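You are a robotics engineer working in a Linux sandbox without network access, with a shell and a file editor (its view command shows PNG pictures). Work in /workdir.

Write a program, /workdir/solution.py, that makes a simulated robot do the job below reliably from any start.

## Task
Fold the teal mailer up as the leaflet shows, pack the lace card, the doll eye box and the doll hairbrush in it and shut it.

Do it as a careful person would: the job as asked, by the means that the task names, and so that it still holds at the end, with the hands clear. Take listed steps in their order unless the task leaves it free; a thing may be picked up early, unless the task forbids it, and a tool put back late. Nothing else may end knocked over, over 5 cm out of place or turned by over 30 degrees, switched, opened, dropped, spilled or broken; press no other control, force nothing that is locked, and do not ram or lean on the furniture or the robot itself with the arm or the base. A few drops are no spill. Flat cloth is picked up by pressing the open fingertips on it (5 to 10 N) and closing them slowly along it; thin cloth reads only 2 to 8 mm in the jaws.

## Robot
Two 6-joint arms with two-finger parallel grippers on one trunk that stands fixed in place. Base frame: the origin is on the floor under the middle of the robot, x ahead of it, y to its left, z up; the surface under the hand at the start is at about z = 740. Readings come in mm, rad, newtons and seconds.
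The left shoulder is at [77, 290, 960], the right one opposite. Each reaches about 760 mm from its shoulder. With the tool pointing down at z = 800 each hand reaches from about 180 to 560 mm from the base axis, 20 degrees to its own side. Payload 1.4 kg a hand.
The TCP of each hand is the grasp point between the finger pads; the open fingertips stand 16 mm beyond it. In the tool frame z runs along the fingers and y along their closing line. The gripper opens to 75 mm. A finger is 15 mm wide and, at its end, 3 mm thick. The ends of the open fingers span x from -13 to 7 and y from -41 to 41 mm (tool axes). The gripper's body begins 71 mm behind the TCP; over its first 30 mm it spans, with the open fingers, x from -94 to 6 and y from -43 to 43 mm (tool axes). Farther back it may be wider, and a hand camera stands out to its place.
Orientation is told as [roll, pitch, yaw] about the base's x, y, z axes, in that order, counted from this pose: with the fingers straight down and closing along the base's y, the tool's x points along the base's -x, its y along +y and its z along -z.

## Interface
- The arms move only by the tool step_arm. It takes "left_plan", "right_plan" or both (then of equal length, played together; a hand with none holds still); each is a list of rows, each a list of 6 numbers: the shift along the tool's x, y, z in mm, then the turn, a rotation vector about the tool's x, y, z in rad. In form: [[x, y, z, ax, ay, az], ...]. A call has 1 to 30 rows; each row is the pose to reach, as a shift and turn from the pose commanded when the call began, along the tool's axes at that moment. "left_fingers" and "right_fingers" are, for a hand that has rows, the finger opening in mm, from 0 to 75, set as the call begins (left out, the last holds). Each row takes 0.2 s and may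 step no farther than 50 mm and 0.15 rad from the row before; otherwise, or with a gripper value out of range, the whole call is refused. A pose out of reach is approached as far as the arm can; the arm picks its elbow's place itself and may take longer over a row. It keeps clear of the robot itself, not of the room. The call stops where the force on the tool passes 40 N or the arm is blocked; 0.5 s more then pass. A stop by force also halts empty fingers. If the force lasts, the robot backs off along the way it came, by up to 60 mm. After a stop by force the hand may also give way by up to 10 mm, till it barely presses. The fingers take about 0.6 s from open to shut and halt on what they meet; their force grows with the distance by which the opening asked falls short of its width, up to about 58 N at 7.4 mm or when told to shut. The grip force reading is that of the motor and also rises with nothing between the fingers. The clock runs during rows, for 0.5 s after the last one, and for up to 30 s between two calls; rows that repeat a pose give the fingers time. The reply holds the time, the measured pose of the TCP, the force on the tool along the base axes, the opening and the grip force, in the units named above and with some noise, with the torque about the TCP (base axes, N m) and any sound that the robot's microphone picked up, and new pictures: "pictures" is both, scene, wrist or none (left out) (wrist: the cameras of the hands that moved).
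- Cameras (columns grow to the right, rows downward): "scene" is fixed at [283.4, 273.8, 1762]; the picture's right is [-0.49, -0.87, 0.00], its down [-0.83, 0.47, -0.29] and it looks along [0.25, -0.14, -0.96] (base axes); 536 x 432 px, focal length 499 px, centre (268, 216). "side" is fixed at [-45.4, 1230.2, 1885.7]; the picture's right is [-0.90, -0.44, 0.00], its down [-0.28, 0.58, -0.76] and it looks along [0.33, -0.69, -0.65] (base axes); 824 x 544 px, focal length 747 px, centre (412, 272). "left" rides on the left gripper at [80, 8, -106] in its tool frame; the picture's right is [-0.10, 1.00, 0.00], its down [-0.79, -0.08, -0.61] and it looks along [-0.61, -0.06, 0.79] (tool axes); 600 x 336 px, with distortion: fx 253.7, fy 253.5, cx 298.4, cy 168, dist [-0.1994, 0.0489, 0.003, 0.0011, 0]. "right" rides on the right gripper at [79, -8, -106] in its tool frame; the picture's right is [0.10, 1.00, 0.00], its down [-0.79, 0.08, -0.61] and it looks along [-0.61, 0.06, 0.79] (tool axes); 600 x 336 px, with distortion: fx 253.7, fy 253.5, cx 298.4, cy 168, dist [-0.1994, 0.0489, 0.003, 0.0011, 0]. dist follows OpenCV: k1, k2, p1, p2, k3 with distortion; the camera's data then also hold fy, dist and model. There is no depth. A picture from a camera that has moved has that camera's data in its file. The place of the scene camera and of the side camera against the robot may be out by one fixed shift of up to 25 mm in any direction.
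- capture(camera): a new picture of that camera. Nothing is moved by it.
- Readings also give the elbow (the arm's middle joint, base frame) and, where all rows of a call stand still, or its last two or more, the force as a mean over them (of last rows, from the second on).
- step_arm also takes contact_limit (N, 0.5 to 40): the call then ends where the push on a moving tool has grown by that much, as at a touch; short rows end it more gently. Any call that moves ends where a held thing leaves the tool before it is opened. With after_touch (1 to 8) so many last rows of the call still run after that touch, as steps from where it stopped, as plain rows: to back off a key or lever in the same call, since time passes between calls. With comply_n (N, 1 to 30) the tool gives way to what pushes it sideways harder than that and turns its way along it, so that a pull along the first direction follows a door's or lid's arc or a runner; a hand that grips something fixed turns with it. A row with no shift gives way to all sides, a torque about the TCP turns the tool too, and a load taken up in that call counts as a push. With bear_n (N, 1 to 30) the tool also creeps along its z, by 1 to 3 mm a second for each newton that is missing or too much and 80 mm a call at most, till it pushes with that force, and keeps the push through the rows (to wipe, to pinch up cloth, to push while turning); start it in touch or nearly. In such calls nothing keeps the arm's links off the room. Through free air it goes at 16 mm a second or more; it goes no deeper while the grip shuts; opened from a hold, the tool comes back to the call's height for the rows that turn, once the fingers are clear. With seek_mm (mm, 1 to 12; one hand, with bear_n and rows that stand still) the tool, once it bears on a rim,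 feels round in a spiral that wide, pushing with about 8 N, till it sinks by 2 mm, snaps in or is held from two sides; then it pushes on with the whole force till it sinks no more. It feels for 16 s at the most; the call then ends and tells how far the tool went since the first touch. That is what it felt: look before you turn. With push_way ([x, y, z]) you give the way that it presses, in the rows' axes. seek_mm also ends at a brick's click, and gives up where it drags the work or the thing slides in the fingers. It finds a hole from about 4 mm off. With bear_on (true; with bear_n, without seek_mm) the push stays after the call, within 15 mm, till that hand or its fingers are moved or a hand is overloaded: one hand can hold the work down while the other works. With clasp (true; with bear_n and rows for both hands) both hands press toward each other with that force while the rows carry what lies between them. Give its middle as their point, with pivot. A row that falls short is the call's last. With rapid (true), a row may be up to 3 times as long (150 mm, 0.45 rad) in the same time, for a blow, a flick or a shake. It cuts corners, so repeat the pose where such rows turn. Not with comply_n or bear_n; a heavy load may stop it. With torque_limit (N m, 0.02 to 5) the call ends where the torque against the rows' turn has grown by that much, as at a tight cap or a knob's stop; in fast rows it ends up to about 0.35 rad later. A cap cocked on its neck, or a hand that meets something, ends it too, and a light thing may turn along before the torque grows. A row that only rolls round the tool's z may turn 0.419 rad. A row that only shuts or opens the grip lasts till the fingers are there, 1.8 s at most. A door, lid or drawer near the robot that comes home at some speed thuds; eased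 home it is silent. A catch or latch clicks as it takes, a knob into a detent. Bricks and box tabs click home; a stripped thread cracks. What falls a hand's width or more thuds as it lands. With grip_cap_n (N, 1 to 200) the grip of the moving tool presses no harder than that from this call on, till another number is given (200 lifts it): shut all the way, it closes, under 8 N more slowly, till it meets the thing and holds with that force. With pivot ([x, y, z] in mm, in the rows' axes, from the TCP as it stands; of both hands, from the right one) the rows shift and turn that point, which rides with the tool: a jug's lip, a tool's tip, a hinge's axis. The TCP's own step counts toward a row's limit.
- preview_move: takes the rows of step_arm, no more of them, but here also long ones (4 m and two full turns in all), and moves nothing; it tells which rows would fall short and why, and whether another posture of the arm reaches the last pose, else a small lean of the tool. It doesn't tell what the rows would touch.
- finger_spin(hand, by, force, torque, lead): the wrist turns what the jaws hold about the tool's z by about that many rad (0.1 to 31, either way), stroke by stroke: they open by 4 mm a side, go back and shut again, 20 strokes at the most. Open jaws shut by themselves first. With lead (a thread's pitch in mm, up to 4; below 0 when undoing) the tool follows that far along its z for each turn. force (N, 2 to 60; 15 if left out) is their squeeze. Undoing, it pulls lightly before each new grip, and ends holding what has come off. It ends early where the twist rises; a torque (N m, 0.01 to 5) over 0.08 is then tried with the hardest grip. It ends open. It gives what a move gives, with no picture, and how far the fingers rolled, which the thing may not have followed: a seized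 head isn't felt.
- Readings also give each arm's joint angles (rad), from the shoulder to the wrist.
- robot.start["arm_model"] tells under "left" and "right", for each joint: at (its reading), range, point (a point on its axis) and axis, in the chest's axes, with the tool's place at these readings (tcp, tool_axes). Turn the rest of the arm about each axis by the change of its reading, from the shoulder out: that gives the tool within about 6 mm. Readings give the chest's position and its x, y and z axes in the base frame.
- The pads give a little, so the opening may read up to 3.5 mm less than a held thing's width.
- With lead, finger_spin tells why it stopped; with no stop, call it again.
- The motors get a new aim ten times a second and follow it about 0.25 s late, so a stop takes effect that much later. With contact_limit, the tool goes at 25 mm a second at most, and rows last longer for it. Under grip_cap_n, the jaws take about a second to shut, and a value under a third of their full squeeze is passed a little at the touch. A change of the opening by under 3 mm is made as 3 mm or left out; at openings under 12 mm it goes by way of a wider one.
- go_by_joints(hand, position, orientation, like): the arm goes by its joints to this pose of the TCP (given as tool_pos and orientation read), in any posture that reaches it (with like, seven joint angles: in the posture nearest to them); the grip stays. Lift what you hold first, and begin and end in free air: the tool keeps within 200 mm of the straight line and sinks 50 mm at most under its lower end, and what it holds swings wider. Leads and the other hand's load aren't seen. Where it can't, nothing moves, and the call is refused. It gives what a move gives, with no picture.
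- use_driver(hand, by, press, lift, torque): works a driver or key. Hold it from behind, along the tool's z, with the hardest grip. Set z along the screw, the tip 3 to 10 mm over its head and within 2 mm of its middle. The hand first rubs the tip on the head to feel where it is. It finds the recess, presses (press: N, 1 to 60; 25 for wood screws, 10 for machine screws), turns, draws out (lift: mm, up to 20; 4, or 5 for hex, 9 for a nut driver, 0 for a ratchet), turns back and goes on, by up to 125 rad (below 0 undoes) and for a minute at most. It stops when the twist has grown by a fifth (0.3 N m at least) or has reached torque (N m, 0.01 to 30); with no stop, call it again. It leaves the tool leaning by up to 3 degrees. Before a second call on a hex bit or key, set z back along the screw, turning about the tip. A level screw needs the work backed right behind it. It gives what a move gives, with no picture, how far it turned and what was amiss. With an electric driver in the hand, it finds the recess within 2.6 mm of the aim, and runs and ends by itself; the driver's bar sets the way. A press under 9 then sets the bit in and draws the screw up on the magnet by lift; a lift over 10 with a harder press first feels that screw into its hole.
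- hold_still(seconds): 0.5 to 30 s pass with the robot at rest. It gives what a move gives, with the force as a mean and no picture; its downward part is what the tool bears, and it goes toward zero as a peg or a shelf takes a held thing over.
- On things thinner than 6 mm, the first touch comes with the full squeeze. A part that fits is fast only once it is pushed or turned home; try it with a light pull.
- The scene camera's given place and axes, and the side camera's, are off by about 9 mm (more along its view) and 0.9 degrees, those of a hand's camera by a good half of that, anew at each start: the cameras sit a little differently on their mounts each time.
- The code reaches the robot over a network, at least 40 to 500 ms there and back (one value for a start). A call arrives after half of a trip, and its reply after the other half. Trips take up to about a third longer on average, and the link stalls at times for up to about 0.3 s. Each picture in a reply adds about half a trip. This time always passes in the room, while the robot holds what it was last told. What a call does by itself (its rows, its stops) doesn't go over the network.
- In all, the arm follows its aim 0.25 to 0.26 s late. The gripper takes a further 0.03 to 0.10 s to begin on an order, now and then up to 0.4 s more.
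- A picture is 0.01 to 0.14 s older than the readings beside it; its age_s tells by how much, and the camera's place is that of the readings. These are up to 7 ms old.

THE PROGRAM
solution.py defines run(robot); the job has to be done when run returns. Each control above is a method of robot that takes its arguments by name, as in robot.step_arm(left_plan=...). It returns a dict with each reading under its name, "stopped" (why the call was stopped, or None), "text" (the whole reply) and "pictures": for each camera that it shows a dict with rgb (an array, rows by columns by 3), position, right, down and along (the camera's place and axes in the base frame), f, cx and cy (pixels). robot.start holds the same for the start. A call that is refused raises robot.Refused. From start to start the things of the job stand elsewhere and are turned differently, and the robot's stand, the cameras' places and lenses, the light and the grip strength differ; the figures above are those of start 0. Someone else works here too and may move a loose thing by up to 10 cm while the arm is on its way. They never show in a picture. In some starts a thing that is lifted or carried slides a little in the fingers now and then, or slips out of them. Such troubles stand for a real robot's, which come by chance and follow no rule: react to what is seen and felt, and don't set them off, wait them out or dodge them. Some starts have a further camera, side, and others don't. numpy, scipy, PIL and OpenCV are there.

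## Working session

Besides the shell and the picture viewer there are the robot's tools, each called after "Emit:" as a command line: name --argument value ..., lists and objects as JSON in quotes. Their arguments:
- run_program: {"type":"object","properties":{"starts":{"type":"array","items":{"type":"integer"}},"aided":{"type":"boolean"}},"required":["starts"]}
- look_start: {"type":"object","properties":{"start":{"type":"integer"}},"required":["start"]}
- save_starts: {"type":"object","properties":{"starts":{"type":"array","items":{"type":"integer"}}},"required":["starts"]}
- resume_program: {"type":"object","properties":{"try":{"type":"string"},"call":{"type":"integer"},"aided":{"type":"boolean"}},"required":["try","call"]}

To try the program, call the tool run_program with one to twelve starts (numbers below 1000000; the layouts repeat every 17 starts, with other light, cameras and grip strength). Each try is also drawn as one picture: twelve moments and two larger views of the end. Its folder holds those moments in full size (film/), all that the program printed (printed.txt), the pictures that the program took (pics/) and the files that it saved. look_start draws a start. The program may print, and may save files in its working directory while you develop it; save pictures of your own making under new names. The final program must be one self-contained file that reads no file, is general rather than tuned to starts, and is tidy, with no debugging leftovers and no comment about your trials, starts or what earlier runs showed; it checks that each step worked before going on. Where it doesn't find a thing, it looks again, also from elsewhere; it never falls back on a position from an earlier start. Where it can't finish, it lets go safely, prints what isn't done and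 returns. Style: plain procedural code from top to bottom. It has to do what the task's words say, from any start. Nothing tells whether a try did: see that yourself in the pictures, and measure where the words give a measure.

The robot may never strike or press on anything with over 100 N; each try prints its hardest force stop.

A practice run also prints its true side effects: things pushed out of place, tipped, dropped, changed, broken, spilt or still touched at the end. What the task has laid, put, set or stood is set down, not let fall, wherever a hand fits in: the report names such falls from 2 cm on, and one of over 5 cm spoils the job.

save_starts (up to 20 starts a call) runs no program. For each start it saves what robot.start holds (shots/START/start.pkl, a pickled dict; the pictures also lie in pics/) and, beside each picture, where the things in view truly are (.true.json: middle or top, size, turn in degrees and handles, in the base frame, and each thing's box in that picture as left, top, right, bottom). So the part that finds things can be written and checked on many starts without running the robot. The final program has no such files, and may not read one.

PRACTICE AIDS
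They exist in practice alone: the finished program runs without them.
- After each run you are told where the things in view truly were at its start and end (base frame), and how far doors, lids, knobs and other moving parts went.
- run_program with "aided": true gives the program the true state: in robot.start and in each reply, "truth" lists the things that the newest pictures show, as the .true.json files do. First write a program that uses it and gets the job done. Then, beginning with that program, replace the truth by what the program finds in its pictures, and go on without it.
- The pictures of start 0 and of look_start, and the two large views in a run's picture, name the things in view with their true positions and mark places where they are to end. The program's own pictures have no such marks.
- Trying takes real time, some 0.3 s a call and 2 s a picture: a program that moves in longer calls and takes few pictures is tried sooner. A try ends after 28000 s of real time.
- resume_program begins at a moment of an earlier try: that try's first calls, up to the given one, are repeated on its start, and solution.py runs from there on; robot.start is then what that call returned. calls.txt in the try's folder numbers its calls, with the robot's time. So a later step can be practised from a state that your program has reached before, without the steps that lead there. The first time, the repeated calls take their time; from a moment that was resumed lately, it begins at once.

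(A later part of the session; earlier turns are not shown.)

Emit:
run_program --starts '[120,125,133,134,136,137,138,139,140,141]' --aided true

```text
start 120: the program ran to its end; ended at 1900 s after 1130 calls; force stops 0; side effects: none; picture: runs/105_start120/film.png
truly, at the start (base frame, mm): teal mailer middle [345.0, 261.0, 741.0], turned -66.0 degrees; lace card middle [525.0, -63.0, 748.0], turned 119.0 degrees; teal mailer inside top [349.0, 262.0, 743.0], turned -66.0 degrees; doll eye box middle [437.0, -121.0, 748.0], turned 162.0 degrees; doll hairbrush middle [600.0, -67.0, 748.0], turned 96.0 degrees; pinned hair strip middle [285.0, -496.0, 756.0], turned 0.0 degrees; pinned hair strip middle [341.0, -496.0, 756.0], turned 0.0 degrees; pinned hair strip middle [397.0, -496.0, 756.0], turned 0.0 degrees; teal mailer right front ear middle [306.0, 109.0, 741.0], turned to -0.0 degrees (shut 90.0, open 0.0); teal mailer front wall middle [255.0, 221.0, 741.0], turned to 0.0 degrees (shut 90.0, open 0.0); pinned hair strip middle [453.0, -496.0, 756.0], turned 0.0 degrees; teal mailer right outer wall middle [399.0, 137.0, 741.0], turned to -0.0 degrees (shut 90.0, open 0.0); teal mailer right wall top middle [415.0, 101.0, 741.0], turned to 0.0 degrees (shut 90.0, open 0.0); pinned hair strip middle [285.0, -208.0, 756.0], turned -180.0 degrees; pinned hair strip middle [341.0, -208.0, 756.0], turned -180.0 degrees; teal mailer right inner wall middle [431.0, 65.0, 741.0], turned to 0.0 degrees (shut 90.0, open 0.0)
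truly, at the end (base frame, mm): teal mailer right wall top middle [379.0, -8.0, 815.0], turned to 87.0 degrees (shut 90.0, open 0.0); teal mailer left wall top middle [401.0, 181.0, 815.0], turned to 79.5 degrees (shut 90.0, open 0.0); teal mailer right lid wing middle [382.0, 1.0, 785.0], turned to 91.8 degrees (shut 90.0, open 0.0); teal mailer right outer wall middle [379.0, -11.0, 778.0], turned to 89.6 degrees (shut 90.0, open 0.0); teal mailer right inner wall middle [380.0, -4.0, 779.0], turned to 92.4 degrees (shut 90.0, open 0.0); teal mailer left lid wing middle [401.0, 172.0, 785.0], turned to 93.0 degrees (shut 90.0, open 0.0); teal mailer left outer wall middle [402.0, 185.0, 778.0], turned to 89.7 degrees (shut 90.0, open 0.0); teal mailer left inner wall middle [401.0, 178.0, 780.0], turned to 99.8 degrees (shut 90.0, open 0.0); teal mailer lid middle [390.0, 87.0, 812.0], turned to 91.2 degrees (shut 90.0, open 0.0); pinned hair strip middle [341.0, -208.0, 756.0], turned -180.0 degrees; pinned hair strip middle [397.0, -208.0, 756.0], turned -180.0 degrees; teal mailer front wall middle [329.0, 94.0, 778.0], turned to 89.3 degrees (shut 90.0, open 0.0); pinned hair strip middle [285.0, -208.0, 756.0], turned -180.0 degrees; pinned hair strip middle [453.0, -208.0, 756.0], turned -180.0 degrees; teal mailer back wall middle [451.0, 80.0, 778.0], turned to 91.0 degrees (shut 90.0, open 0.0); pinned hair strip middle [509.0, -207.0, 756.0], turned -180.0 degrees
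truly, parts that move: teal mailer right front ear turns from 90 (shut) to 0 (open) degrees: -0 at the start, -18.4 to 168.2 on the way, 89.5 at the end; teal mailer front wall turns from 90 (shut) to 0 (open) degrees: 0 at the start, 0 to 143.7 on the way, 89.3 at the end; teal mailer right outer wall turns from 90 (shut) to 0 (open) degrees: -0 at the start, -0.1 to 90.4 on the way, 89.6 at the end; teal mailer right wall top turns from 90 (shut) to 0 (open) degrees: 0 at the start, -1.9 to 91.2 on the way, 87 at the end; teal mailer right inner wall turns from 90 (shut) to 0 (open) degrees: 0 at the start, 0 to 138.1 on the way, 92.4 at the end; teal mailer left inner wall turns from 90 (shut) to 0 (open) degrees: 0 at the start, 0 to 135.6 on the way, 99.8 at the end; teal mailer left wall top turns from 90 (shut) to 0 (open) degrees: 0 at the start, -0.7 to 87.7 on the way, 79.5 at the end; teal mailer left outer wall turns from 90 (shut) to 0 (open) degrees: 0 at the start, -4.3 to 90.3 on the way, 89.7 at the end
real 1422 cpu 114 sim 1899.0

start 125: the program ran to its end; ended at 2180 s after 1118 calls; force stops 0; side effects: none; picture: runs/105_start125/film.png
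truly, at the start (base frame, mm): teal mailer middle [356.0, 173.0, 741.0], turned -100.0 degrees; lace card middle [530.0, -49.0, 748.0], turned 79.0 degrees; teal mailer inside top [360.0, 172.0, 743.0], turned -100.0 degrees; doll eye box middle [437.0, -75.0, 748.0], turned -10.0 degrees; doll hairbrush middle [514.0, -160.0, 748.0], turned 29.0 degrees; teal mailer front wall middle [260.0, 190.0, 741.0], turned to 0.0 degrees (shut 90.0, open 0.0); teal mailer left outer wall middle [380.0, 306.0, 741.0], turned to 0.0 degrees (shut 90.0, open 0.0); teal mailer left front ear middle [282.0, 311.0, 741.0], turned to -0.0 degrees (shut 90.0, open 0.0); teal mailer back wall middle [452.0, 156.0, 741.0], turned to -0.0 degrees (shut 90.0, open 0.0); teal mailer left wall top middle [387.0, 345.0, 741.0], turned to 0.0 degrees (shut 90.0, open 0.0); teal mailer left back ear middle [473.0, 277.0, 741.0], turned to 0.0 degrees (shut 90.0, open 0.0); teal mailer right outer wall middle [332.0, 40.0, 741.0], turned to -0.0 degrees (shut 90.0, open 0.0); teal mailer right front ear middle [239.0, 69.0, 741.0], turned to -0.0 degrees (shut 90.0, open 0.0); teal mailer right inner wall middle [318.0, -38.0, 741.0], turned to 0.0 degrees (shut 90.0, open 0.0); pinned hair strip middle [285.0, -258.0, 756.0], turned 180.0 degrees; pinned hair strip middle [341.0, -258.0, 756.0], turned -180.0 degrees
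truly, at the end (base frame, mm): teal mailer right wall top middle [391.0, -9.0, 815.0], turned to 87.0 degrees (shut 90.0, open 0.0); teal mailer left wall top middle [412.0, 181.0, 815.0], turned to 83.4 degrees (shut 90.0, open 0.0); teal mailer right lid wing middle [393.0, 1.0, 785.0], turned to 93.2 degrees (shut 90.0, open 0.0); teal mailer right outer wall middle [390.0, -12.0, 778.0], turned to 89.6 degrees (shut 90.0, open 0.0); teal mailer right inner wall middle [391.0, -5.0, 779.0], turned to 92.4 degrees (shut 90.0, open 0.0); teal mailer left lid wing middle [412.0, 171.0, 785.0], turned to 93.7 degrees (shut 90.0, open 0.0); teal mailer left outer wall middle [412.0, 184.0, 778.0], turned to 89.7 degrees (shut 90.0, open 0.0); teal mailer left inner wall middle [411.0, 177.0, 779.0], turned to 96.0 degrees (shut 90.0, open 0.0); teal mailer lid middle [402.0, 86.0, 812.0], turned to 91.3 degrees (shut 90.0, open 0.0); teal mailer front wall middle [340.0, 93.0, 778.0], turned to 89.4 degrees (shut 90.0, open 0.0); teal mailer tuck flap middle [343.0, 93.0, 777.0], turned to 88.4 degrees (shut 90.0, open 0.0); teal mailer back wall middle [462.0, 79.0, 778.0], turned to 90.9 degrees (shut 90.0, open 0.0); pinned hair strip middle [341.0, -258.0, 756.0], turned -180.0 degrees; pinned hair strip middle [397.0, -258.0, 756.0], turned -180.0 degrees; pinned hair strip middle [285.0, -258.0, 756.0], turned 180.0 degrees; pinned hair strip middle [453.0, -258.0, 756.0], turned -180.0 degrees
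truly, parts that move: teal mailer front wall turns from 90 (shut) to 0 (open) degrees: 0 at the start, 0 to 141.9 on the way, 89.4 at the end; teal mailer left outer wall turns from 90 (shut) to 0 (open) degrees: 0 at the start, -4.1 to 90.3 on the way, 89.7 at the end; teal mailer left front ear turns from 90 (shut) to 0 (open) degrees: -0 at the start, -13.2 to 165.7 on the way, 89.6 at the end; teal mailer back wall turns from 90 (shut) to 0 (open) degrees: -0 at the start, -0.1 to 146.3 on the way, 90.9 at the end; teal mailer left wall top turns from 90 (shut) to 0 (open) degrees: 0 at the start, -0.6 to 89.9 on the way, 83.4 at the end; teal mailer left back ear turns from 90 (shut) to 0 (open) degrees: 0 at the start, -20.8 to 167.4 on the way, 89.6 at the end; teal mailer right outer wall turns from 90 (shut) to 0 (open) degrees: -0 at the start, -0.1 to 90.4 on the way, 89.6 at the end; teal mailer right front ear turns from 90 (shut) to 0 (open) degrees: -0 at the start, -13.2 to 163.4 on the way, 89.5 at the end
real 1508 cpu 114 sim 2178.3

start 133: the program ran to its end; ended at 1921 s after 1097 calls; force stops 0; side effects: none; picture: runs/105_start133/film.png
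truly, at the start (base frame, mm): teal mailer middle [334.0, 241.0, 741.0], turned -64.0 degrees; lace card middle [502.0, -90.0, 748.0], turned -128.0 degrees; teal mailer inside top [338.0, 243.0, 743.0], turned -64.0 degrees; doll eye box middle [297.0, -42.0, 748.0], turned 153.0 degrees; doll hairbrush middle [609.0, 21.0, 748.0], turned -164.0 degrees; pinned hair strip middle [397.0, -496.0, 756.0], turned 0.0 degrees; pinned hair strip middle [341.0, -496.0, 756.0], turned 0.0 degrees; pinned hair strip middle [453.0, -496.0, 756.0], turned 0.0 degrees; pinned hair strip middle [285.0, -496.0, 756.0], turned 0.0 degrees; pinned hair strip middle [509.0, -496.0, 756.0], turned 0.0 degrees; teal mailer front wall middle [247.0, 198.0, 741.0], turned to 0.0 degrees (shut 90.0, open 0.0); pinned hair strip middle [565.0, -496.0, 756.0], turned 0.0 degrees; teal mailer right front ear middle [302.0, 89.0, 741.0], turned to -0.0 degrees (shut 90.0, open 0.0); teal mailer right outer wall middle [394.0, 120.0, 741.0], turned to -0.0 degrees (shut 90.0, open 0.0); pinned hair strip middle [397.0, -208.0, 756.0], turned -180.0 degrees; pinned hair strip middle [341.0, -208.0, 756.0], turned -180.0 degrees
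truly, at the end (base frame, mm): teal mailer right wall top middle [389.0, -6.0, 815.0], turned to 85.7 degrees (shut 90.0, open 0.0); teal mailer left wall top middle [407.0, 184.0, 815.0], turned to 84.5 degrees (shut 90.0, open 0.0); teal mailer right lid wing middle [392.0, 4.0, 785.0], turned to 93.5 degrees (shut 90.0, open 0.0); teal mailer right outer wall middle [389.0, -9.0, 778.0], turned to 89.6 degrees (shut 90.0, open 0.0); teal mailer right inner wall middle [390.0, -2.0, 779.0], turned to 93.7 degrees (shut 90.0, open 0.0); teal mailer left lid wing middle [408.0, 173.0, 785.0], turned to 94.9 degrees (shut 90.0, open 0.0); teal mailer left outer wall middle [408.0, 187.0, 778.0], turned to 89.7 degrees (shut 90.0, open 0.0); teal mailer left inner wall middle [407.0, 180.0, 779.0], turned to 94.9 degrees (shut 90.0, open 0.0); teal mailer lid middle [399.0, 89.0, 812.0], turned to 91.4 degrees (shut 90.0, open 0.0); pinned hair strip middle [341.0, -208.0, 756.0], turned -180.0 degrees; pinned hair strip middle [397.0, -208.0, 756.0], turned -180.0 degrees; teal mailer front wall middle [337.0, 95.0, 778.0], turned to 89.5 degrees (shut 90.0, open 0.0); pinned hair strip middle [285.0, -208.0, 756.0], turned -180.0 degrees; pinned hair strip middle [453.0, -208.0, 756.0], turned -180.0 degrees; teal mailer back wall middle [459.0, 83.0, 778.0], turned to 90.8 degrees (shut 90.0, open 0.0); pinned hair strip middle [509.0, -207.0, 756.0], turned -180.0 degrees
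truly, parts that move: teal mailer front wall turns from 90 (shut) to 0 (open) degrees: 0 at the start, 0 to 143.4 on the way, 89.5 at the end; teal mailer right front ear turns from 90 (shut) to 0 (open) degrees: -0 at the start, -17.6 to 166.3 on the way, 89.6 at the end; teal mailer right outer wall turns from 90 (shut) to 0 (open) degrees: -0 at the start, -0.1 to 90.4 on the way, 89.6 at the end; teal mailer left inner wall turns from 90 (shut) to 0 (open) degrees: 0 at the start, 0 to 138 on the way, 94.9 at the end; teal mailer left wall top turns from 90 (shut) to 0 (open) degrees: 0 at the start, -0.6 to 90.6 on the way, 84.5 at the end; teal mailer left outer wall turns from 90 (shut) to 0 (open) degrees: 0 at the start, -3 to 90.3 on the way, 89.7 at the end; teal mailer left front ear turns from 90 (shut) to 0 (open) degrees: -0 at the start, -14.6 to 164.1 on the way, 89.6 at the end; teal mailer left back ear turns from 90 (shut) to 0 (open) degrees: 0 at the start, -22.3 to 167.5 on the way, 89.6 at the end
real 1407 cpu 105 sim 1920.0

start 134: the program ran to its end; ended at 1676 s after 1031 calls; force stops 0; side effects: none; picture: runs/105_start134/film.png
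truly, at the start (base frame, mm): teal mailer middle [361.0, 55.0, 741.0], turned -68.0 degrees; lace card middle [251.0, -179.0, 748.0], turned -71.0 degrees; teal mailer inside top [365.0, 56.0, 743.0], turned -68.0 degrees; doll eye box middle [597.0, -77.0, 748.0], turned -12.0 degrees; doll hairbrush middle [566.0, -165.0, 748.0], turned -91.0 degrees; teal mailer left outer wall middle [310.0, 180.0, 741.0], turned to 0.0 degrees (shut 90.0, open 0.0); teal mailer right inner wall middle [442.0, -143.0, 741.0], turned to 0.0 degrees (shut 90.0, open 0.0); teal mailer right front ear middle [318.0, -96.0, 741.0], turned to -0.0 degrees (shut 90.0, open 0.0); teal mailer front wall middle [271.0, 18.0, 741.0], turned to 0.0 degrees (shut 90.0, open 0.0); teal mailer right wall top middle [428.0, -107.0, 741.0], turned to 0.0 degrees (shut 90.0, open 0.0); teal mailer left front ear middle [225.0, 131.0, 741.0], turned to -0.0 degrees (shut 90.0, open 0.0); pinned hair strip middle [341.0, -308.0, 756.0], turned -180.0 degrees; teal mailer right outer wall middle [412.0, -70.0, 741.0], turned to -0.0 degrees (shut 90.0, open 0.0); pinned hair strip middle [397.0, -308.0, 756.0], turned -180.0 degrees; teal mailer left wall top middle [295.0, 216.0, 741.0], turned to 0.0 degrees (shut 90.0, open 0.0); teal mailer back wall middle [452.0, 92.0, 741.0], turned to -0.0 degrees (shut 90.0, open 0.0)
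truly, at the end (base frame, mm): teal mailer right wall top middle [396.0, -8.0, 815.0], turned to 87.1 degrees (shut 90.0, open 0.0); teal mailer left wall top middle [417.0, 181.0, 815.0], turned to 84.6 degrees (shut 90.0, open 0.0); teal mailer right lid wing middle [398.0, 1.0, 785.0], turned to 91.4 degrees (shut 90.0, open 0.0); teal mailer right outer wall middle [395.0, -11.0, 778.0], turned to 89.6 degrees (shut 90.0, open 0.0); teal mailer right inner wall middle [396.0, -4.0, 779.0], turned to 92.3 degrees (shut 90.0, open 0.0); teal mailer left lid wing middle [417.0, 172.0, 785.0], turned to 93.1 degrees (shut 90.0, open 0.0); teal mailer left outer wall middle [417.0, 185.0, 778.0], turned to 89.7 degrees (shut 90.0, open 0.0); teal mailer left inner wall middle [417.0, 178.0, 779.0], turned to 94.8 degrees (shut 90.0, open 0.0); teal mailer lid middle [407.0, 87.0, 812.0], turned to 91.3 degrees (shut 90.0, open 0.0); teal mailer front wall middle [345.0, 94.0, 778.0], turned to 89.4 degrees (shut 90.0, open 0.0); teal mailer back wall middle [467.0, 80.0, 778.0], turned to 90.9 degrees (shut 90.0, open 0.0); pinned hair strip middle [341.0, -308.0, 756.0], turned -180.0 degrees; pinned hair strip middle [397.0, -308.0, 756.0], turned -180.0 degrees; pinned hair strip middle [285.0, -308.0, 756.0], turned 180.0 degrees; pinned hair strip middle [453.0, -308.0, 756.0], turned -180.0 degrees; pinned hair strip middle [509.0, -308.0, 756.0], turned -180.0 degrees
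truly, parts that move: teal mailer left outer wall turns from 90 (shut) to 0 (open) degrees: 0 at the start, -5 to 90.4 on the way, 89.7 at the end; teal mailer right inner wall turns from 90 (shut) to 0 (open) degrees: 0 at the start, 0 to 138.4 on the way, 92.3 at the end; teal mailer right front ear turns from 90 (shut) to 0 (open) degrees: -0 at the start, -17.9 to 161.2 on the way, 89.5 at the end; teal mailer front wall turns from 90 (shut) to 0 (open) degrees: 0 at the start, 0 to 143.6 on the way, 89.4 at the end; teal mailer right wall top turns from 90 (shut) to 0 (open) degrees: 0 at the start, -1.8 to 91.4 on the way, 87.1 at the end; teal mailer left front ear turns from 90 (shut) to 0 (open) degrees: -0 at the start, -14.9 to 165.3 on the way, 89.6 at the end; teal mailer right outer wall turns from 90 (shut) to 0 (open) degrees: -0 at the start, -0.1 to 90.4 on the way, 89.6 at the end; teal mailer left wall top turns from 90 (shut) to 0 (open) degrees: 0 at the start, -0.6 to 90.6 on the way, 84.6 at the end
real 1268 cpu 84 sim 1675.4

start 136: the program ran to its end; ended at 1846 s after 1085 calls; force stops 0; side effects: none; picture: runs/105_start136/film.png
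truly, at the start (base frame, mm): teal mailer middle [423.0, 164.0, 741.0], turned -78.0 degrees; lace card middle [583.0, -103.0, 748.0], turned 105.0 degrees; teal mailer inside top [427.0, 165.0, 743.0], turned -78.0 degrees; doll eye box middle [426.0, -138.0, 748.0], turned 176.0 degrees; doll hairbrush middle [680.0, -109.0, 748.0], turned -172.0 degrees; teal mailer front wall middle [328.0, 143.0, 741.0], turned to 0.0 degrees (shut 90.0, open 0.0); teal mailer right front ear middle [356.0, 24.0, 741.0], turned to -0.0 degrees (shut 90.0, open 0.0); pinned hair strip middle [385.0, -546.0, 756.0], turned 0.0 degrees; teal mailer left front ear middle [302.0, 263.0, 741.0], turned to -0.0 degrees (shut 90.0, open 0.0); teal mailer right outer wall middle [453.0, 33.0, 741.0], turned to -0.0 degrees (shut 90.0, open 0.0); pinned hair strip middle [441.0, -546.0, 756.0], turned 0.0 degrees; teal mailer left outer wall middle [394.0, 296.0, 741.0], turned to 0.0 degrees (shut 90.0, open 0.0); teal mailer right wall top middle [461.0, -6.0, 741.0], turned to 0.0 degrees (shut 90.0, open 0.0); pinned hair strip middle [385.0, -258.0, 756.0], turned -180.0 degrees; teal mailer back wall middle [519.0, 186.0, 741.0], turned to -0.0 degrees (shut 90.0, open 0.0); teal mailer left wall top middle [386.0, 335.0, 741.0], turned to 0.0 degrees (shut 90.0, open 0.0)
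truly, at the end (base frame, mm): teal mailer right wall top middle [373.0, -10.0, 815.0], turned to 86.0 degrees (shut 90.0, open 0.0); teal mailer left wall top middle [396.0, 179.0, 815.0], turned to 84.8 degrees (shut 90.0, open 0.0); teal mailer right lid wing middle [375.0, -1.0, 785.0], turned to 91.8 degrees (shut 90.0, open 0.0); teal mailer right outer wall middle [372.0, -13.0, 778.0], turned to 89.6 degrees (shut 90.0, open 0.0); teal mailer right inner wall middle [373.0, -6.0, 779.0], turned to 93.4 degrees (shut 90.0, open 0.0); teal mailer left lid wing middle [396.0, 170.0, 785.0], turned to 93.5 degrees (shut 90.0, open 0.0); teal mailer left outer wall middle [396.0, 183.0, 778.0], turned to 89.6 degrees (shut 90.0, open 0.0); teal mailer left inner wall middle [396.0, 176.0, 779.0], turned to 94.6 degrees (shut 90.0, open 0.0); teal mailer lid middle [385.0, 85.0, 812.0], turned to 91.2 degrees (shut 90.0, open 0.0); teal mailer front wall middle [323.0, 93.0, 778.0], turned to 89.3 degrees (shut 90.0, open 0.0); teal mailer back wall middle [445.0, 78.0, 778.0], turned to 91.0 degrees (shut 90.0, open 0.0); pinned hair strip middle [385.0, -258.0, 756.0], turned -180.0 degrees; pinned hair strip middle [441.0, -258.0, 756.0], turned -180.0 degrees; pinned hair strip middle [497.0, -257.0, 756.0], turned -180.0 degrees; pinned hair strip middle [553.0, -257.0, 756.0], turned -180.0 degrees; pinned hair strip middle [609.0, -257.0, 756.0], turned -180.0 degrees
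truly, parts that move: teal mailer front wall turns from 90 (shut) to 0 (open) degrees: 0 at the start, 0 to 143.7 on the way, 89.3 at the end; teal mailer right front ear turns from 90 (shut) to 0 (open) degrees: -0 at the start, -18 to 167.4 on the way, 89.5 at the end; teal mailer left front ear turns from 90 (shut) to 0 (open) degrees: -0 at the start, -14.7 to 168.7 on the way, 89.6 at the end; teal mailer right outer wall turns from 90 (shut) to 0 (open) degrees: -0 at the start, -0.1 to 90.4 on the way, 89.6 at the end; teal mailer left outer wall turns from 90 (shut) to 0 (open) degrees: 0 at the start, -5.1 to 90.3 on the way, 89.6 at the end; teal mailer right wall top turns from 90 (shut) to 0 (open) degrees: 0 at the start, -1 to 90.6 on the way, 86 at the end; teal mailer back wall turns from 90 (shut) to 0 (open) degrees: -0 at the start, -0.1 to 146.3 on the way, 91 at the end; teal mailer left wall top turns from 90 (shut) to 0 (open) degrees: 0 at the start, -0.6 to 90.9 on the way, 84.8 at the end
real 1390 cpu 119 sim 1845.2

start 137: the program ran to its end; ended at 2137 s after 1176 calls; force stops 0; side effects: none; picture: runs/105_start137/film.png
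truly, at the start (base frame, mm): teal mailer middle [345.0, 261.0, 741.0], turned -66.0 degrees; lace card middle [525.0, -63.0, 748.0], turned 119.0 degrees; teal mailer inside top [349.0, 262.0, 743.0], turned -66.0 degrees; doll eye box middle [437.0, -121.0, 748.0], turned 162.0 degrees; doll hairbrush middle [600.0, -67.0, 748.0], turned 96.0 degrees; teal mailer front wall middle [255.0, 221.0, 741.0], turned to 0.0 degrees (shut 90.0, open 0.0); pinned hair strip middle [285.0, -496.0, 756.0], turned 0.0 degrees; pinned hair strip middle [341.0, -496.0, 756.0], turned 0.0 degrees; teal mailer left front ear middle [207.0, 334.0, 741.0], turned to -0.0 degrees (shut 90.0, open 0.0); pinned hair strip middle [397.0, -496.0, 756.0], turned 0.0 degrees; teal mailer left outer wall middle [291.0, 384.0, 741.0], turned to 0.0 degrees (shut 90.0, open 0.0); teal mailer back wall middle [435.0, 300.0, 741.0], turned to -0.0 degrees (shut 90.0, open 0.0); teal mailer right front ear middle [306.0, 109.0, 741.0], turned to -0.0 degrees (shut 90.0, open 0.0); teal mailer right outer wall middle [399.0, 137.0, 741.0], turned to -0.0 degrees (shut 90.0, open 0.0); teal mailer left wall top middle [274.0, 421.0, 741.0], turned to 0.0 degrees (shut 90.0, open 0.0); teal mailer left back ear middle [384.0, 412.0, 741.0], turned to 0.0 degrees (shut 90.0, open 0.0)
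truly, at the end (base frame, mm): teal mailer middle [389.0, 82.0, 741.0], turned -97.0 degrees; teal mailer right wall top middle [377.0, -12.0, 815.0], turned to 86.2 degrees (shut 90.0, open 0.0); teal mailer left wall top middle [401.0, 177.0, 815.0], turned to 83.8 degrees (shut 90.0, open 0.0); teal mailer right lid wing middle [380.0, -3.0, 785.0], turned to 92.7 degrees (shut 90.0, open 0.0); teal mailer right outer wall middle [377.0, -15.0, 778.0], turned to 89.6 degrees (shut 90.0, open 0.0); teal mailer right inner wall middle [378.0, -8.0, 779.0], turned to 93.3 degrees (shut 90.0, open 0.0); teal mailer left lid wing middle [401.0, 167.0, 785.0], turned to 93.7 degrees (shut 90.0, open 0.0); teal mailer left outer wall middle [402.0, 180.0, 778.0], turned to 89.7 degrees (shut 90.0, open 0.0); teal mailer left inner wall middle [401.0, 173.0, 779.0], turned to 95.6 degrees (shut 90.0, open 0.0); teal mailer lid middle [390.0, 82.0, 812.0], turned to 91.2 degrees (shut 90.0, open 0.0); pinned hair strip middle [341.0, -208.0, 756.0], turned -180.0 degrees; pinned hair strip middle [397.0, -208.0, 756.0], turned -180.0 degrees; teal mailer front wall middle [328.0, 90.0, 778.0], turned to 89.3 degrees (shut 90.0, open 0.0); pinned hair strip middle [285.0, -208.0, 756.0], turned -180.0 degrees; pinned hair strip middle [453.0, -208.0, 756.0], turned -180.0 degrees; teal mailer back wall middle [450.0, 75.0, 778.0], turned to 91.0 degrees (shut 90.0, open 0.0)
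truly, parts that move: teal mailer front wall turns from 90 (shut) to 0 (open) degrees: 0 at the start, 0 to 143.7 on the way, 89.3 at the end; teal mailer left front ear turns from 90 (shut) to 0 (open) degrees: -0 at the start, -15.3 to 166.2 on the way, 89.6 at the end; teal mailer left outer wall turns from 90 (shut) to 0 (open) degrees: 0 at the start, -5.1 to 91.9 on the way, 89.7 at the end; teal mailer back wall turns from 90 (shut) to 0 (open) degrees: -0 at the start, -0.1 to 146.1 on the way, 91 at the end; teal mailer right front ear turns from 90 (shut) to 0 (open) degrees: -0 at the start, -18 to 162 on the way, 89.6 at the end; teal mailer right outer wall turns from 90 (shut) to 0 (open) degrees: -0 at the start, -0.1 to 90.4 on the way, 89.6 at the end; teal mailer left wall top turns from 90 (shut) to 0 (open) degrees: 0 at the start, -0.6 to 91.8 on the way, 83.8 at the end; teal mailer left back ear turns from 90 (shut) to 0 (open) degrees: 0 at the start, -20 to 167.9 on the way, 89.6 at the end
real 1541 cpu 113 sim 2136.1

start 138: the program ran to its end; ended at 1948 s after 1106 calls; force stops 0; side effects: none; picture: runs/105_start138/film.png
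truly, at the start (base frame, mm): teal mailer middle [395.0, 256.0, 741.0], turned -108.0 degrees; lace card middle [441.0, -95.0, 748.0], turned -62.0 degrees; teal mailer inside top [398.0, 254.0, 743.0], turned -108.0 degrees; doll eye box middle [340.0, -52.0, 748.0], turned -15.0 degrees; doll hairbrush middle [452.0, -4.0, 748.0], turned -174.0 degrees; teal mailer front wall middle [302.0, 286.0, 741.0], turned to 0.0 degrees (shut 90.0, open 0.0); teal mailer right front ear middle [265.0, 169.0, 741.0], turned to -0.0 degrees (shut 90.0, open 0.0); teal mailer right outer wall middle [353.0, 127.0, 741.0], turned to -0.0 degrees (shut 90.0, open 0.0); teal mailer left front ear middle [341.0, 402.0, 741.0], turned to -0.0 degrees (shut 90.0, open 0.0); pinned hair strip middle [335.0, -496.0, 756.0], turned 0.0 degrees; pinned hair strip middle [391.0, -496.0, 756.0], turned 0.0 degrees; teal mailer right wall top middle [341.0, 89.0, 741.0], turned to 0.0 degrees (shut 90.0, open 0.0); teal mailer left outer wall middle [436.0, 384.0, 741.0], turned to 0.0 degrees (shut 90.0, open 0.0); teal mailer back wall middle [488.0, 225.0, 741.0], turned to -0.0 degrees (shut 90.0, open 0.0); pinned hair strip middle [447.0, -496.0, 756.0], turned 0.0 degrees; teal mailer right inner wall middle [328.0, 52.0, 741.0], turned to 0.0 degrees (shut 90.0, open 0.0)
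truly, at the end (base frame, mm): teal mailer right wall top middle [395.0, -13.0, 815.0], turned to 87.3 degrees (shut 90.0, open 0.0); teal mailer left wall top middle [417.0, 176.0, 815.0], turned to 85.3 degrees (shut 90.0, open 0.0); teal mailer right lid wing middle [397.0, -5.0, 785.0], turned to 91.5 degrees (shut 90.0, open 0.0); teal mailer right outer wall middle [394.0, -17.0, 778.0], turned to 89.6 degrees (shut 90.0, open 0.0); teal mailer right inner wall middle [395.0, -10.0, 779.0], turned to 92.2 degrees (shut 90.0, open 0.0); teal mailer left lid wing middle [417.0, 165.0, 785.0], turned to 95.6 degrees (shut 90.0, open 0.0); teal mailer left outer wall middle [417.0, 179.0, 778.0], turned to 89.6 degrees (shut 90.0, open 0.0); teal mailer left inner wall middle [416.0, 172.0, 779.0], turned to 94.1 degrees (shut 90.0, open 0.0); teal mailer lid middle [406.0, 81.0, 812.0], turned to 91.4 degrees (shut 90.0, open 0.0); pinned hair strip middle [391.0, -208.0, 756.0], turned -180.0 degrees; pinned hair strip middle [335.0, -208.0, 756.0], turned -180.0 degrees; teal mailer front wall middle [344.0, 88.0, 778.0], turned to 89.4 degrees (shut 90.0, open 0.0); pinned hair strip middle [447.0, -208.0, 756.0], turned -180.0 degrees; teal mailer back wall middle [466.0, 74.0, 778.0], turned to 90.9 degrees (shut 90.0, open 0.0); pinned hair strip middle [503.0, -207.0, 756.0], turned -180.0 degrees; pinned hair strip middle [559.0, -207.0, 756.0], turned -180.0 degrees
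truly, parts that move: teal mailer front wall turns from 90 (shut) to 0 (open) degrees: 0 at the start, 0 to 142.9 on the way, 89.4 at the end; teal mailer right front ear turns from 90 (shut) to 0 (open) degrees: -0 at the start, -16.3 to 159.5 on the way, 89.5 at the end; teal mailer right outer wall turns from 90 (shut) to 0 (open) degrees: -0 at the start, -0.1 to 90.4 on the way, 89.6 at the end; teal mailer left front ear turns from 90 (shut) to 0 (open) degrees: -0 at the start, -14 to 167.7 on the way, 89.6 at the end; teal mailer right wall top turns from 90 (shut) to 0 (open) degrees: 0 at the start, -3.4 to 91.3 on the way, 87.3 at the end; teal mailer left outer wall turns from 90 (shut) to 0 (open) degrees: 0 at the start, -5 to 90.3 on the way, 89.6 at the end; teal mailer back wall turns from 90 (shut) to 0 (open) degrees: -0 at the start, -0.1 to 146.3 on the way, 90.9 at the end; teal mailer right inner wall turns from 90 (shut) to 0 (open) degrees: 0 at the start, 0 to 137.6 on the way, 92.2 at the end
real 1446 cpu 107 sim 1946.4

start 139: the program ran to its end; ended at 1856 s after 1060 calls; force stops 0; side effects: none; picture: runs/105_start139/film.png
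truly, at the start (base frame, mm): teal mailer middle [411.0, 272.0, 741.0], turned -114.0 degrees; lace card middle [502.0, -104.0, 748.0], turned -152.0 degrees; teal mailer inside top [414.0, 271.0, 743.0], turned -114.0 degrees; doll eye box middle [338.0, -16.0, 748.0], turned 75.0 degrees; doll hairbrush middle [656.0, -59.0, 748.0], turned -79.0 degrees; pinned hair strip middle [335.0, -496.0, 756.0], turned 0.0 degrees; pinned hair strip middle [391.0, -496.0, 756.0], turned 0.0 degrees; pinned hair strip middle [447.0, -496.0, 756.0], turned 0.0 degrees; teal mailer front wall middle [321.0, 312.0, 741.0], turned to 0.0 degrees (shut 90.0, open 0.0); teal mailer right front ear middle [273.0, 200.0, 741.0], turned to -0.0 degrees (shut 90.0, open 0.0); pinned hair strip middle [335.0, -208.0, 756.0], turned -180.0 degrees; teal mailer right outer wall middle [356.0, 149.0, 741.0], turned to -0.0 degrees (shut 90.0, open 0.0); pinned hair strip middle [503.0, -496.0, 756.0], turned 0.0 degrees; pinned hair strip middle [391.0, -208.0, 756.0], turned -180.0 degrees; teal mailer right wall top middle [340.0, 113.0, 741.0], turned to 0.0 degrees (shut 90.0, open 0.0); teal mailer left front ear middle [372.0, 424.0, 741.0], turned to -0.0 degrees (shut 90.0, open 0.0)
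truly, at the end (base frame, mm): teal mailer right wall top middle [378.0, -9.0, 815.0], turned to 87.0 degrees (shut 90.0, open 0.0); teal mailer left wall top middle [399.0, 180.0, 815.0], turned to 85.2 degrees (shut 90.0, open 0.0); teal mailer right lid wing middle [380.0, 0.0, 785.0], turned to 91.5 degrees (shut 90.0, open 0.0); teal mailer right outer wall middle [377.0, -12.0, 778.0], turned to 89.6 degrees (shut 90.0, open 0.0); teal mailer right inner wall middle [378.0, -5.0, 779.0], turned to 92.4 degrees (shut 90.0, open 0.0); teal mailer left lid wing middle [399.0, 170.0, 785.0], turned to 94.5 degrees (shut 90.0, open 0.0); teal mailer left outer wall middle [399.0, 183.0, 778.0], turned to 89.6 degrees (shut 90.0, open 0.0); teal mailer left inner wall middle [399.0, 176.0, 779.0], turned to 94.2 degrees (shut 90.0, open 0.0); teal mailer lid middle [389.0, 85.0, 812.0], turned to 91.5 degrees (shut 90.0, open 0.0); pinned hair strip middle [335.0, -208.0, 756.0], turned -180.0 degrees; pinned hair strip middle [391.0, -208.0, 756.0], turned -180.0 degrees; teal mailer front wall middle [327.0, 93.0, 778.0], turned to 89.6 degrees (shut 90.0, open 0.0); pinned hair strip middle [447.0, -208.0, 756.0], turned -180.0 degrees; teal mailer back wall middle [449.0, 79.0, 778.0], turned to 90.7 degrees (shut 90.0, open 0.0); pinned hair strip middle [503.0, -207.0, 756.0], turned -180.0 degrees; pinned hair strip middle [559.0, -207.0, 756.0], turned -180.0 degrees
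truly, parts that move: teal mailer front wall turns from 90 (shut) to 0 (open) degrees: 0 at the start, 0 to 143.6 on the way, 89.6 at the end; teal mailer right front ear turns from 90 (shut) to 0 (open) degrees: -0 at the start, -18.2 to 163.1 on the way, 89.6 at the end; teal mailer right outer wall turns from 90 (shut) to 0 (open) degrees: -0 at the start, -0.1 to 90.4 on the way, 89.6 at the end; teal mailer right wall top turns from 90 (shut) to 0 (open) degrees: 0 at the start, -1.4 to 91.4 on the way, 87 at the end; teal mailer left front ear turns from 90 (shut) to 0 (open) degrees: -0 at the start, -14.7 to 167.8 on the way, 89.6 at the end; teal mailer left outer wall turns from 90 (shut) to 0 (open) degrees: 0 at the start, -3.2 to 90.8 on the way, 89.6 at the end; teal mailer left wall top turns from 90 (shut) to 0 (open) degrees: 0 at the start, -0.7 to 90.7 on the way, 85.2 at the end; teal mailer right back ear turns from 90 (shut) to 0 (open) degrees: 0 at the start, -23.1 to 162.7 on the way, 89.6 at the end
real 1380 cpu 103 sim 1854.7

start 140: the program ran to its end; ended at 1638 s after 1018 calls; force stops 0; side effects: none; picture: runs/105_start140/film.png
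truly, at the start (base frame, mm): teal mailer middle [348.0, 66.0, 741.0], turned -96.0 degrees; lace card middle [428.0, -190.0, 748.0], turned 67.0 degrees; teal mailer inside top [352.0, 66.0, 743.0], turned -96.0 degrees; doll eye box middle [310.0, -267.0, 748.0], turned 141.0 degrees; doll hairbrush middle [561.0, -211.0, 748.0], turned -106.0 degrees; teal mailer right inner wall middle [326.0, -146.0, 741.0], turned to 0.0 degrees (shut 90.0, open 0.0); teal mailer front wall middle [251.0, 77.0, 741.0], turned to 0.0 degrees (shut 90.0, open 0.0); teal mailer right wall top middle [330.0, -107.0, 741.0], turned to 0.0 degrees (shut 90.0, open 0.0); teal mailer left outer wall middle [362.0, 201.0, 741.0], turned to 0.0 degrees (shut 90.0, open 0.0); teal mailer back wall middle [446.0, 56.0, 741.0], turned to -0.0 degrees (shut 90.0, open 0.0); teal mailer left front ear middle [265.0, 199.0, 741.0], turned to -0.0 degrees (shut 90.0, open 0.0); teal mailer right outer wall middle [334.0, -68.0, 741.0], turned to 0.0 degrees (shut 90.0, open 0.0); teal mailer right front ear middle [239.0, -45.0, 741.0], turned to -0.0 degrees (shut 90.0, open 0.0); teal mailer left wall top middle [367.0, 240.0, 741.0], turned to 0.0 degrees (shut 90.0, open 0.0); teal mailer left back ear middle [457.0, 178.0, 741.0], turned to 0.0 degrees (shut 90.0, open 0.0); pinned hair strip middle [335.0, -408.0, 756.0], turned -180.0 degrees
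truly, at the end (base frame, mm): teal mailer right wall top middle [387.0, -9.0, 815.0], turned to 86.4 degrees (shut 90.0, open 0.0); teal mailer left wall top middle [408.0, 180.0, 815.0], turned to 85.4 degrees (shut 90.0, open 0.0); teal mailer right lid wing middle [389.0, -1.0, 785.0], turned to 90.0 degrees (shut 90.0, open 0.0); teal mailer right outer wall middle [387.0, -13.0, 778.0], turned to 89.6 degrees (shut 90.0, open 0.0); teal mailer right inner wall middle [388.0, -5.0, 779.0], turned to 93.1 degrees (shut 90.0, open 0.0); teal mailer left lid wing middle [408.0, 170.0, 785.0], turned to 94.1 degrees (shut 90.0, open 0.0); teal mailer left outer wall middle [408.0, 183.0, 778.0], turned to 89.6 degrees (shut 90.0, open 0.0); teal mailer left inner wall middle [408.0, 176.0, 779.0], turned to 94.0 degrees (shut 90.0, open 0.0); teal mailer lid middle [398.0, 85.0, 812.0], turned to 91.3 degrees (shut 90.0, open 0.0); teal mailer front wall middle [336.0, 92.0, 778.0], turned to 89.3 degrees (shut 90.0, open 0.0); teal mailer back wall middle [458.0, 79.0, 778.0], turned to 90.9 degrees (shut 90.0, open 0.0); pinned hair strip middle [335.0, -408.0, 756.0], turned -180.0 degrees; pinned hair strip middle [391.0, -408.0, 756.0], turned -180.0 degrees; pinned hair strip middle [447.0, -408.0, 756.0], turned -180.0 degrees; pinned hair strip middle [503.0, -407.0, 756.0], turned -180.0 degrees; pinned hair strip middle [559.0, -407.0, 756.0], turned -180.0 degrees
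truly, parts that move: teal mailer right inner wall turns from 90 (shut) to 0 (open) degrees: 0 at the start, -0.1 to 139.8 on the way, 93.1 at the end; teal mailer front wall turns from 90 (shut) to 0 (open) degrees: 0 at the start, 0 to 143.5 on the way, 89.3 at the end; teal mailer right wall top turns from 90 (shut) to 0 (open) degrees: 0 at the start, -0.6 to 90.9 on the way, 86.4 at the end; teal mailer left outer wall turns from 90 (shut) to 0 (open) degrees: 0 at the start, -5.2 to 90.3 on the way, 89.6 at the end; teal mailer back wall turns from 90 (shut) to 0 (open) degrees: -0 at the start, -0.1 to 146.2 on the way, 90.9 at the end; teal mailer left front ear turns from 90 (shut) to 0 (open) degrees: -0 at the start, -14.7 to 164.5 on the way, 89.6 at the end; teal mailer right outer wall turns from 90 (shut) to 0 (open) degrees: 0 at the start, -0.1 to 90.4 on the way, 89.6 at the end; teal mailer right front ear turns from 90 (shut) to 0 (open) degrees: -0 at the start, -17.6 to 167.3 on the way, 89.5 at the end
real 1228 cpu 85 sim 1637.3

start 141: the program ran to its end; ended at 1814 s after 1027 calls; force stops 0; side effects: none; picture: runs/105_start141/film.png
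truly, at the start (base frame, mm): teal mailer middle [386.0, 19.0, 741.0], turned -92.0 degrees; lace card middle [515.0, -240.0, 748.0], turned 31.0 degrees; teal mailer inside top [390.0, 19.0, 743.0], turned -92.0 degrees; doll eye box middle [673.0, -175.0, 748.0], turned -64.0 degrees; doll hairbrush middle [595.0, -211.0, 748.0], turned -94.0 degrees; teal mailer front wall middle [288.0, 23.0, 741.0], turned to 0.0 degrees (shut 90.0, open 0.0); teal mailer right inner wall middle [378.0, -195.0, 741.0], turned to 0.0 degrees (shut 90.0, open 0.0); teal mailer right wall top middle [379.0, -156.0, 741.0], turned to 0.0 degrees (shut 90.0, open 0.0); teal mailer left front ear middle [293.0, 145.0, 741.0], turned to -0.0 degrees (shut 90.0, open 0.0); pinned hair strip middle [335.0, -358.0, 756.0], turned 180.0 degrees; teal mailer right outer wall middle [381.0, -116.0, 741.0], turned to -0.0 degrees (shut 90.0, open 0.0); teal mailer right front ear middle [285.0, -100.0, 741.0], turned to -0.0 degrees (shut 90.0, open 0.0); pinned hair strip middle [391.0, -358.0, 756.0], turned -180.0 degrees; teal mailer left outer wall middle [391.0, 154.0, 741.0], turned to 0.0 degrees (shut 90.0, open 0.0); pinned hair strip middle [447.0, -358.0, 756.0], turned -180.0 degrees; teal mailer left wall top middle [392.0, 194.0, 741.0], turned to 0.0 degrees (shut 90.0, open 0.0)
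truly, at the end (base frame, mm): teal mailer middle [393.0, 81.0, 741.0], turned -98.0 degrees; teal mailer right wall top middle [380.0, -13.0, 815.0], turned to 87.0 degrees (shut 90.0, open 0.0); teal mailer left wall top middle [405.0, 176.0, 815.0], turned to 79.7 degrees (shut 90.0, open 0.0); teal mailer right lid wing middle [383.0, -5.0, 785.0], turned to 91.2 degrees (shut 90.0, open 0.0); teal mailer right outer wall middle [380.0, -16.0, 778.0], turned to 89.6 degrees (shut 90.0, open 0.0); teal mailer right inner wall middle [381.0, -9.0, 779.0], turned to 92.4 degrees (shut 90.0, open 0.0); teal mailer left lid wing middle [405.0, 166.0, 785.0], turned to 92.7 degrees (shut 90.0, open 0.0); teal mailer left outer wall middle [405.0, 179.0, 778.0], turned to 89.7 degrees (shut 90.0, open 0.0); teal mailer left inner wall middle [405.0, 172.0, 780.0], turned to 99.6 degrees (shut 90.0, open 0.0); teal mailer lid middle [393.0, 81.0, 812.0], turned to 91.4 degrees (shut 90.0, open 0.0); teal mailer front wall middle [331.0, 89.0, 778.0], turned to 89.4 degrees (shut 90.0, open 0.0); teal mailer tuck flap middle [334.0, 89.0, 777.0], turned to 88.3 degrees (shut 90.0, open 0.0); teal mailer back wall middle [453.0, 73.0, 778.0], turned to 90.8 degrees (shut 90.0, open 0.0); pinned hair strip middle [335.0, -358.0, 756.0], turned 180.0 degrees; pinned hair strip middle [391.0, -358.0, 756.0], turned -180.0 degrees; pinned hair strip middle [447.0, -358.0, 756.0], turned -180.0 degrees
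truly, parts that move: teal mailer front wall turns from 90 (shut) to 0 (open) degrees: 0 at the start, 0 to 140.5 on the way, 89.4 at the end; teal mailer right inner wall turns from 90 (shut) to 0 (open) degrees: 0 at the start, 0 to 136.6 on the way, 92.4 at the end; teal mailer right wall top turns from 90 (shut) to 0 (open) degrees: 0 at the start, -1.7 to 91.1 on the way, 87 at the end; teal mailer left front ear turns from 90 (shut) to 0 (open) degrees: -0 at the start, -10.3 to 171.4 on the way, 89.6 at the end; teal mailer right outer wall turns from 90 (shut) to 0 (open) degrees: -0 at the start, -0.1 to 90.4 on the way, 89.6 at the end; teal mailer right front ear turns from 90 (shut) to 0 (open) degrees: -0 at the start, -10.3 to 168.3 on the way, 89.6 at the end; teal mailer left outer wall turns from 90 (shut) to 0 (open) degrees: 0 at the start, -3.9 to 90.3 on the way, 89.7 at the end; teal mailer left wall top turns from 90 (shut) to 0 (open) degrees: 0 at the start, -0.6 to 86.5 on the way, 79.7 at the end
real 1264 cpu 75 sim 1812.7
```

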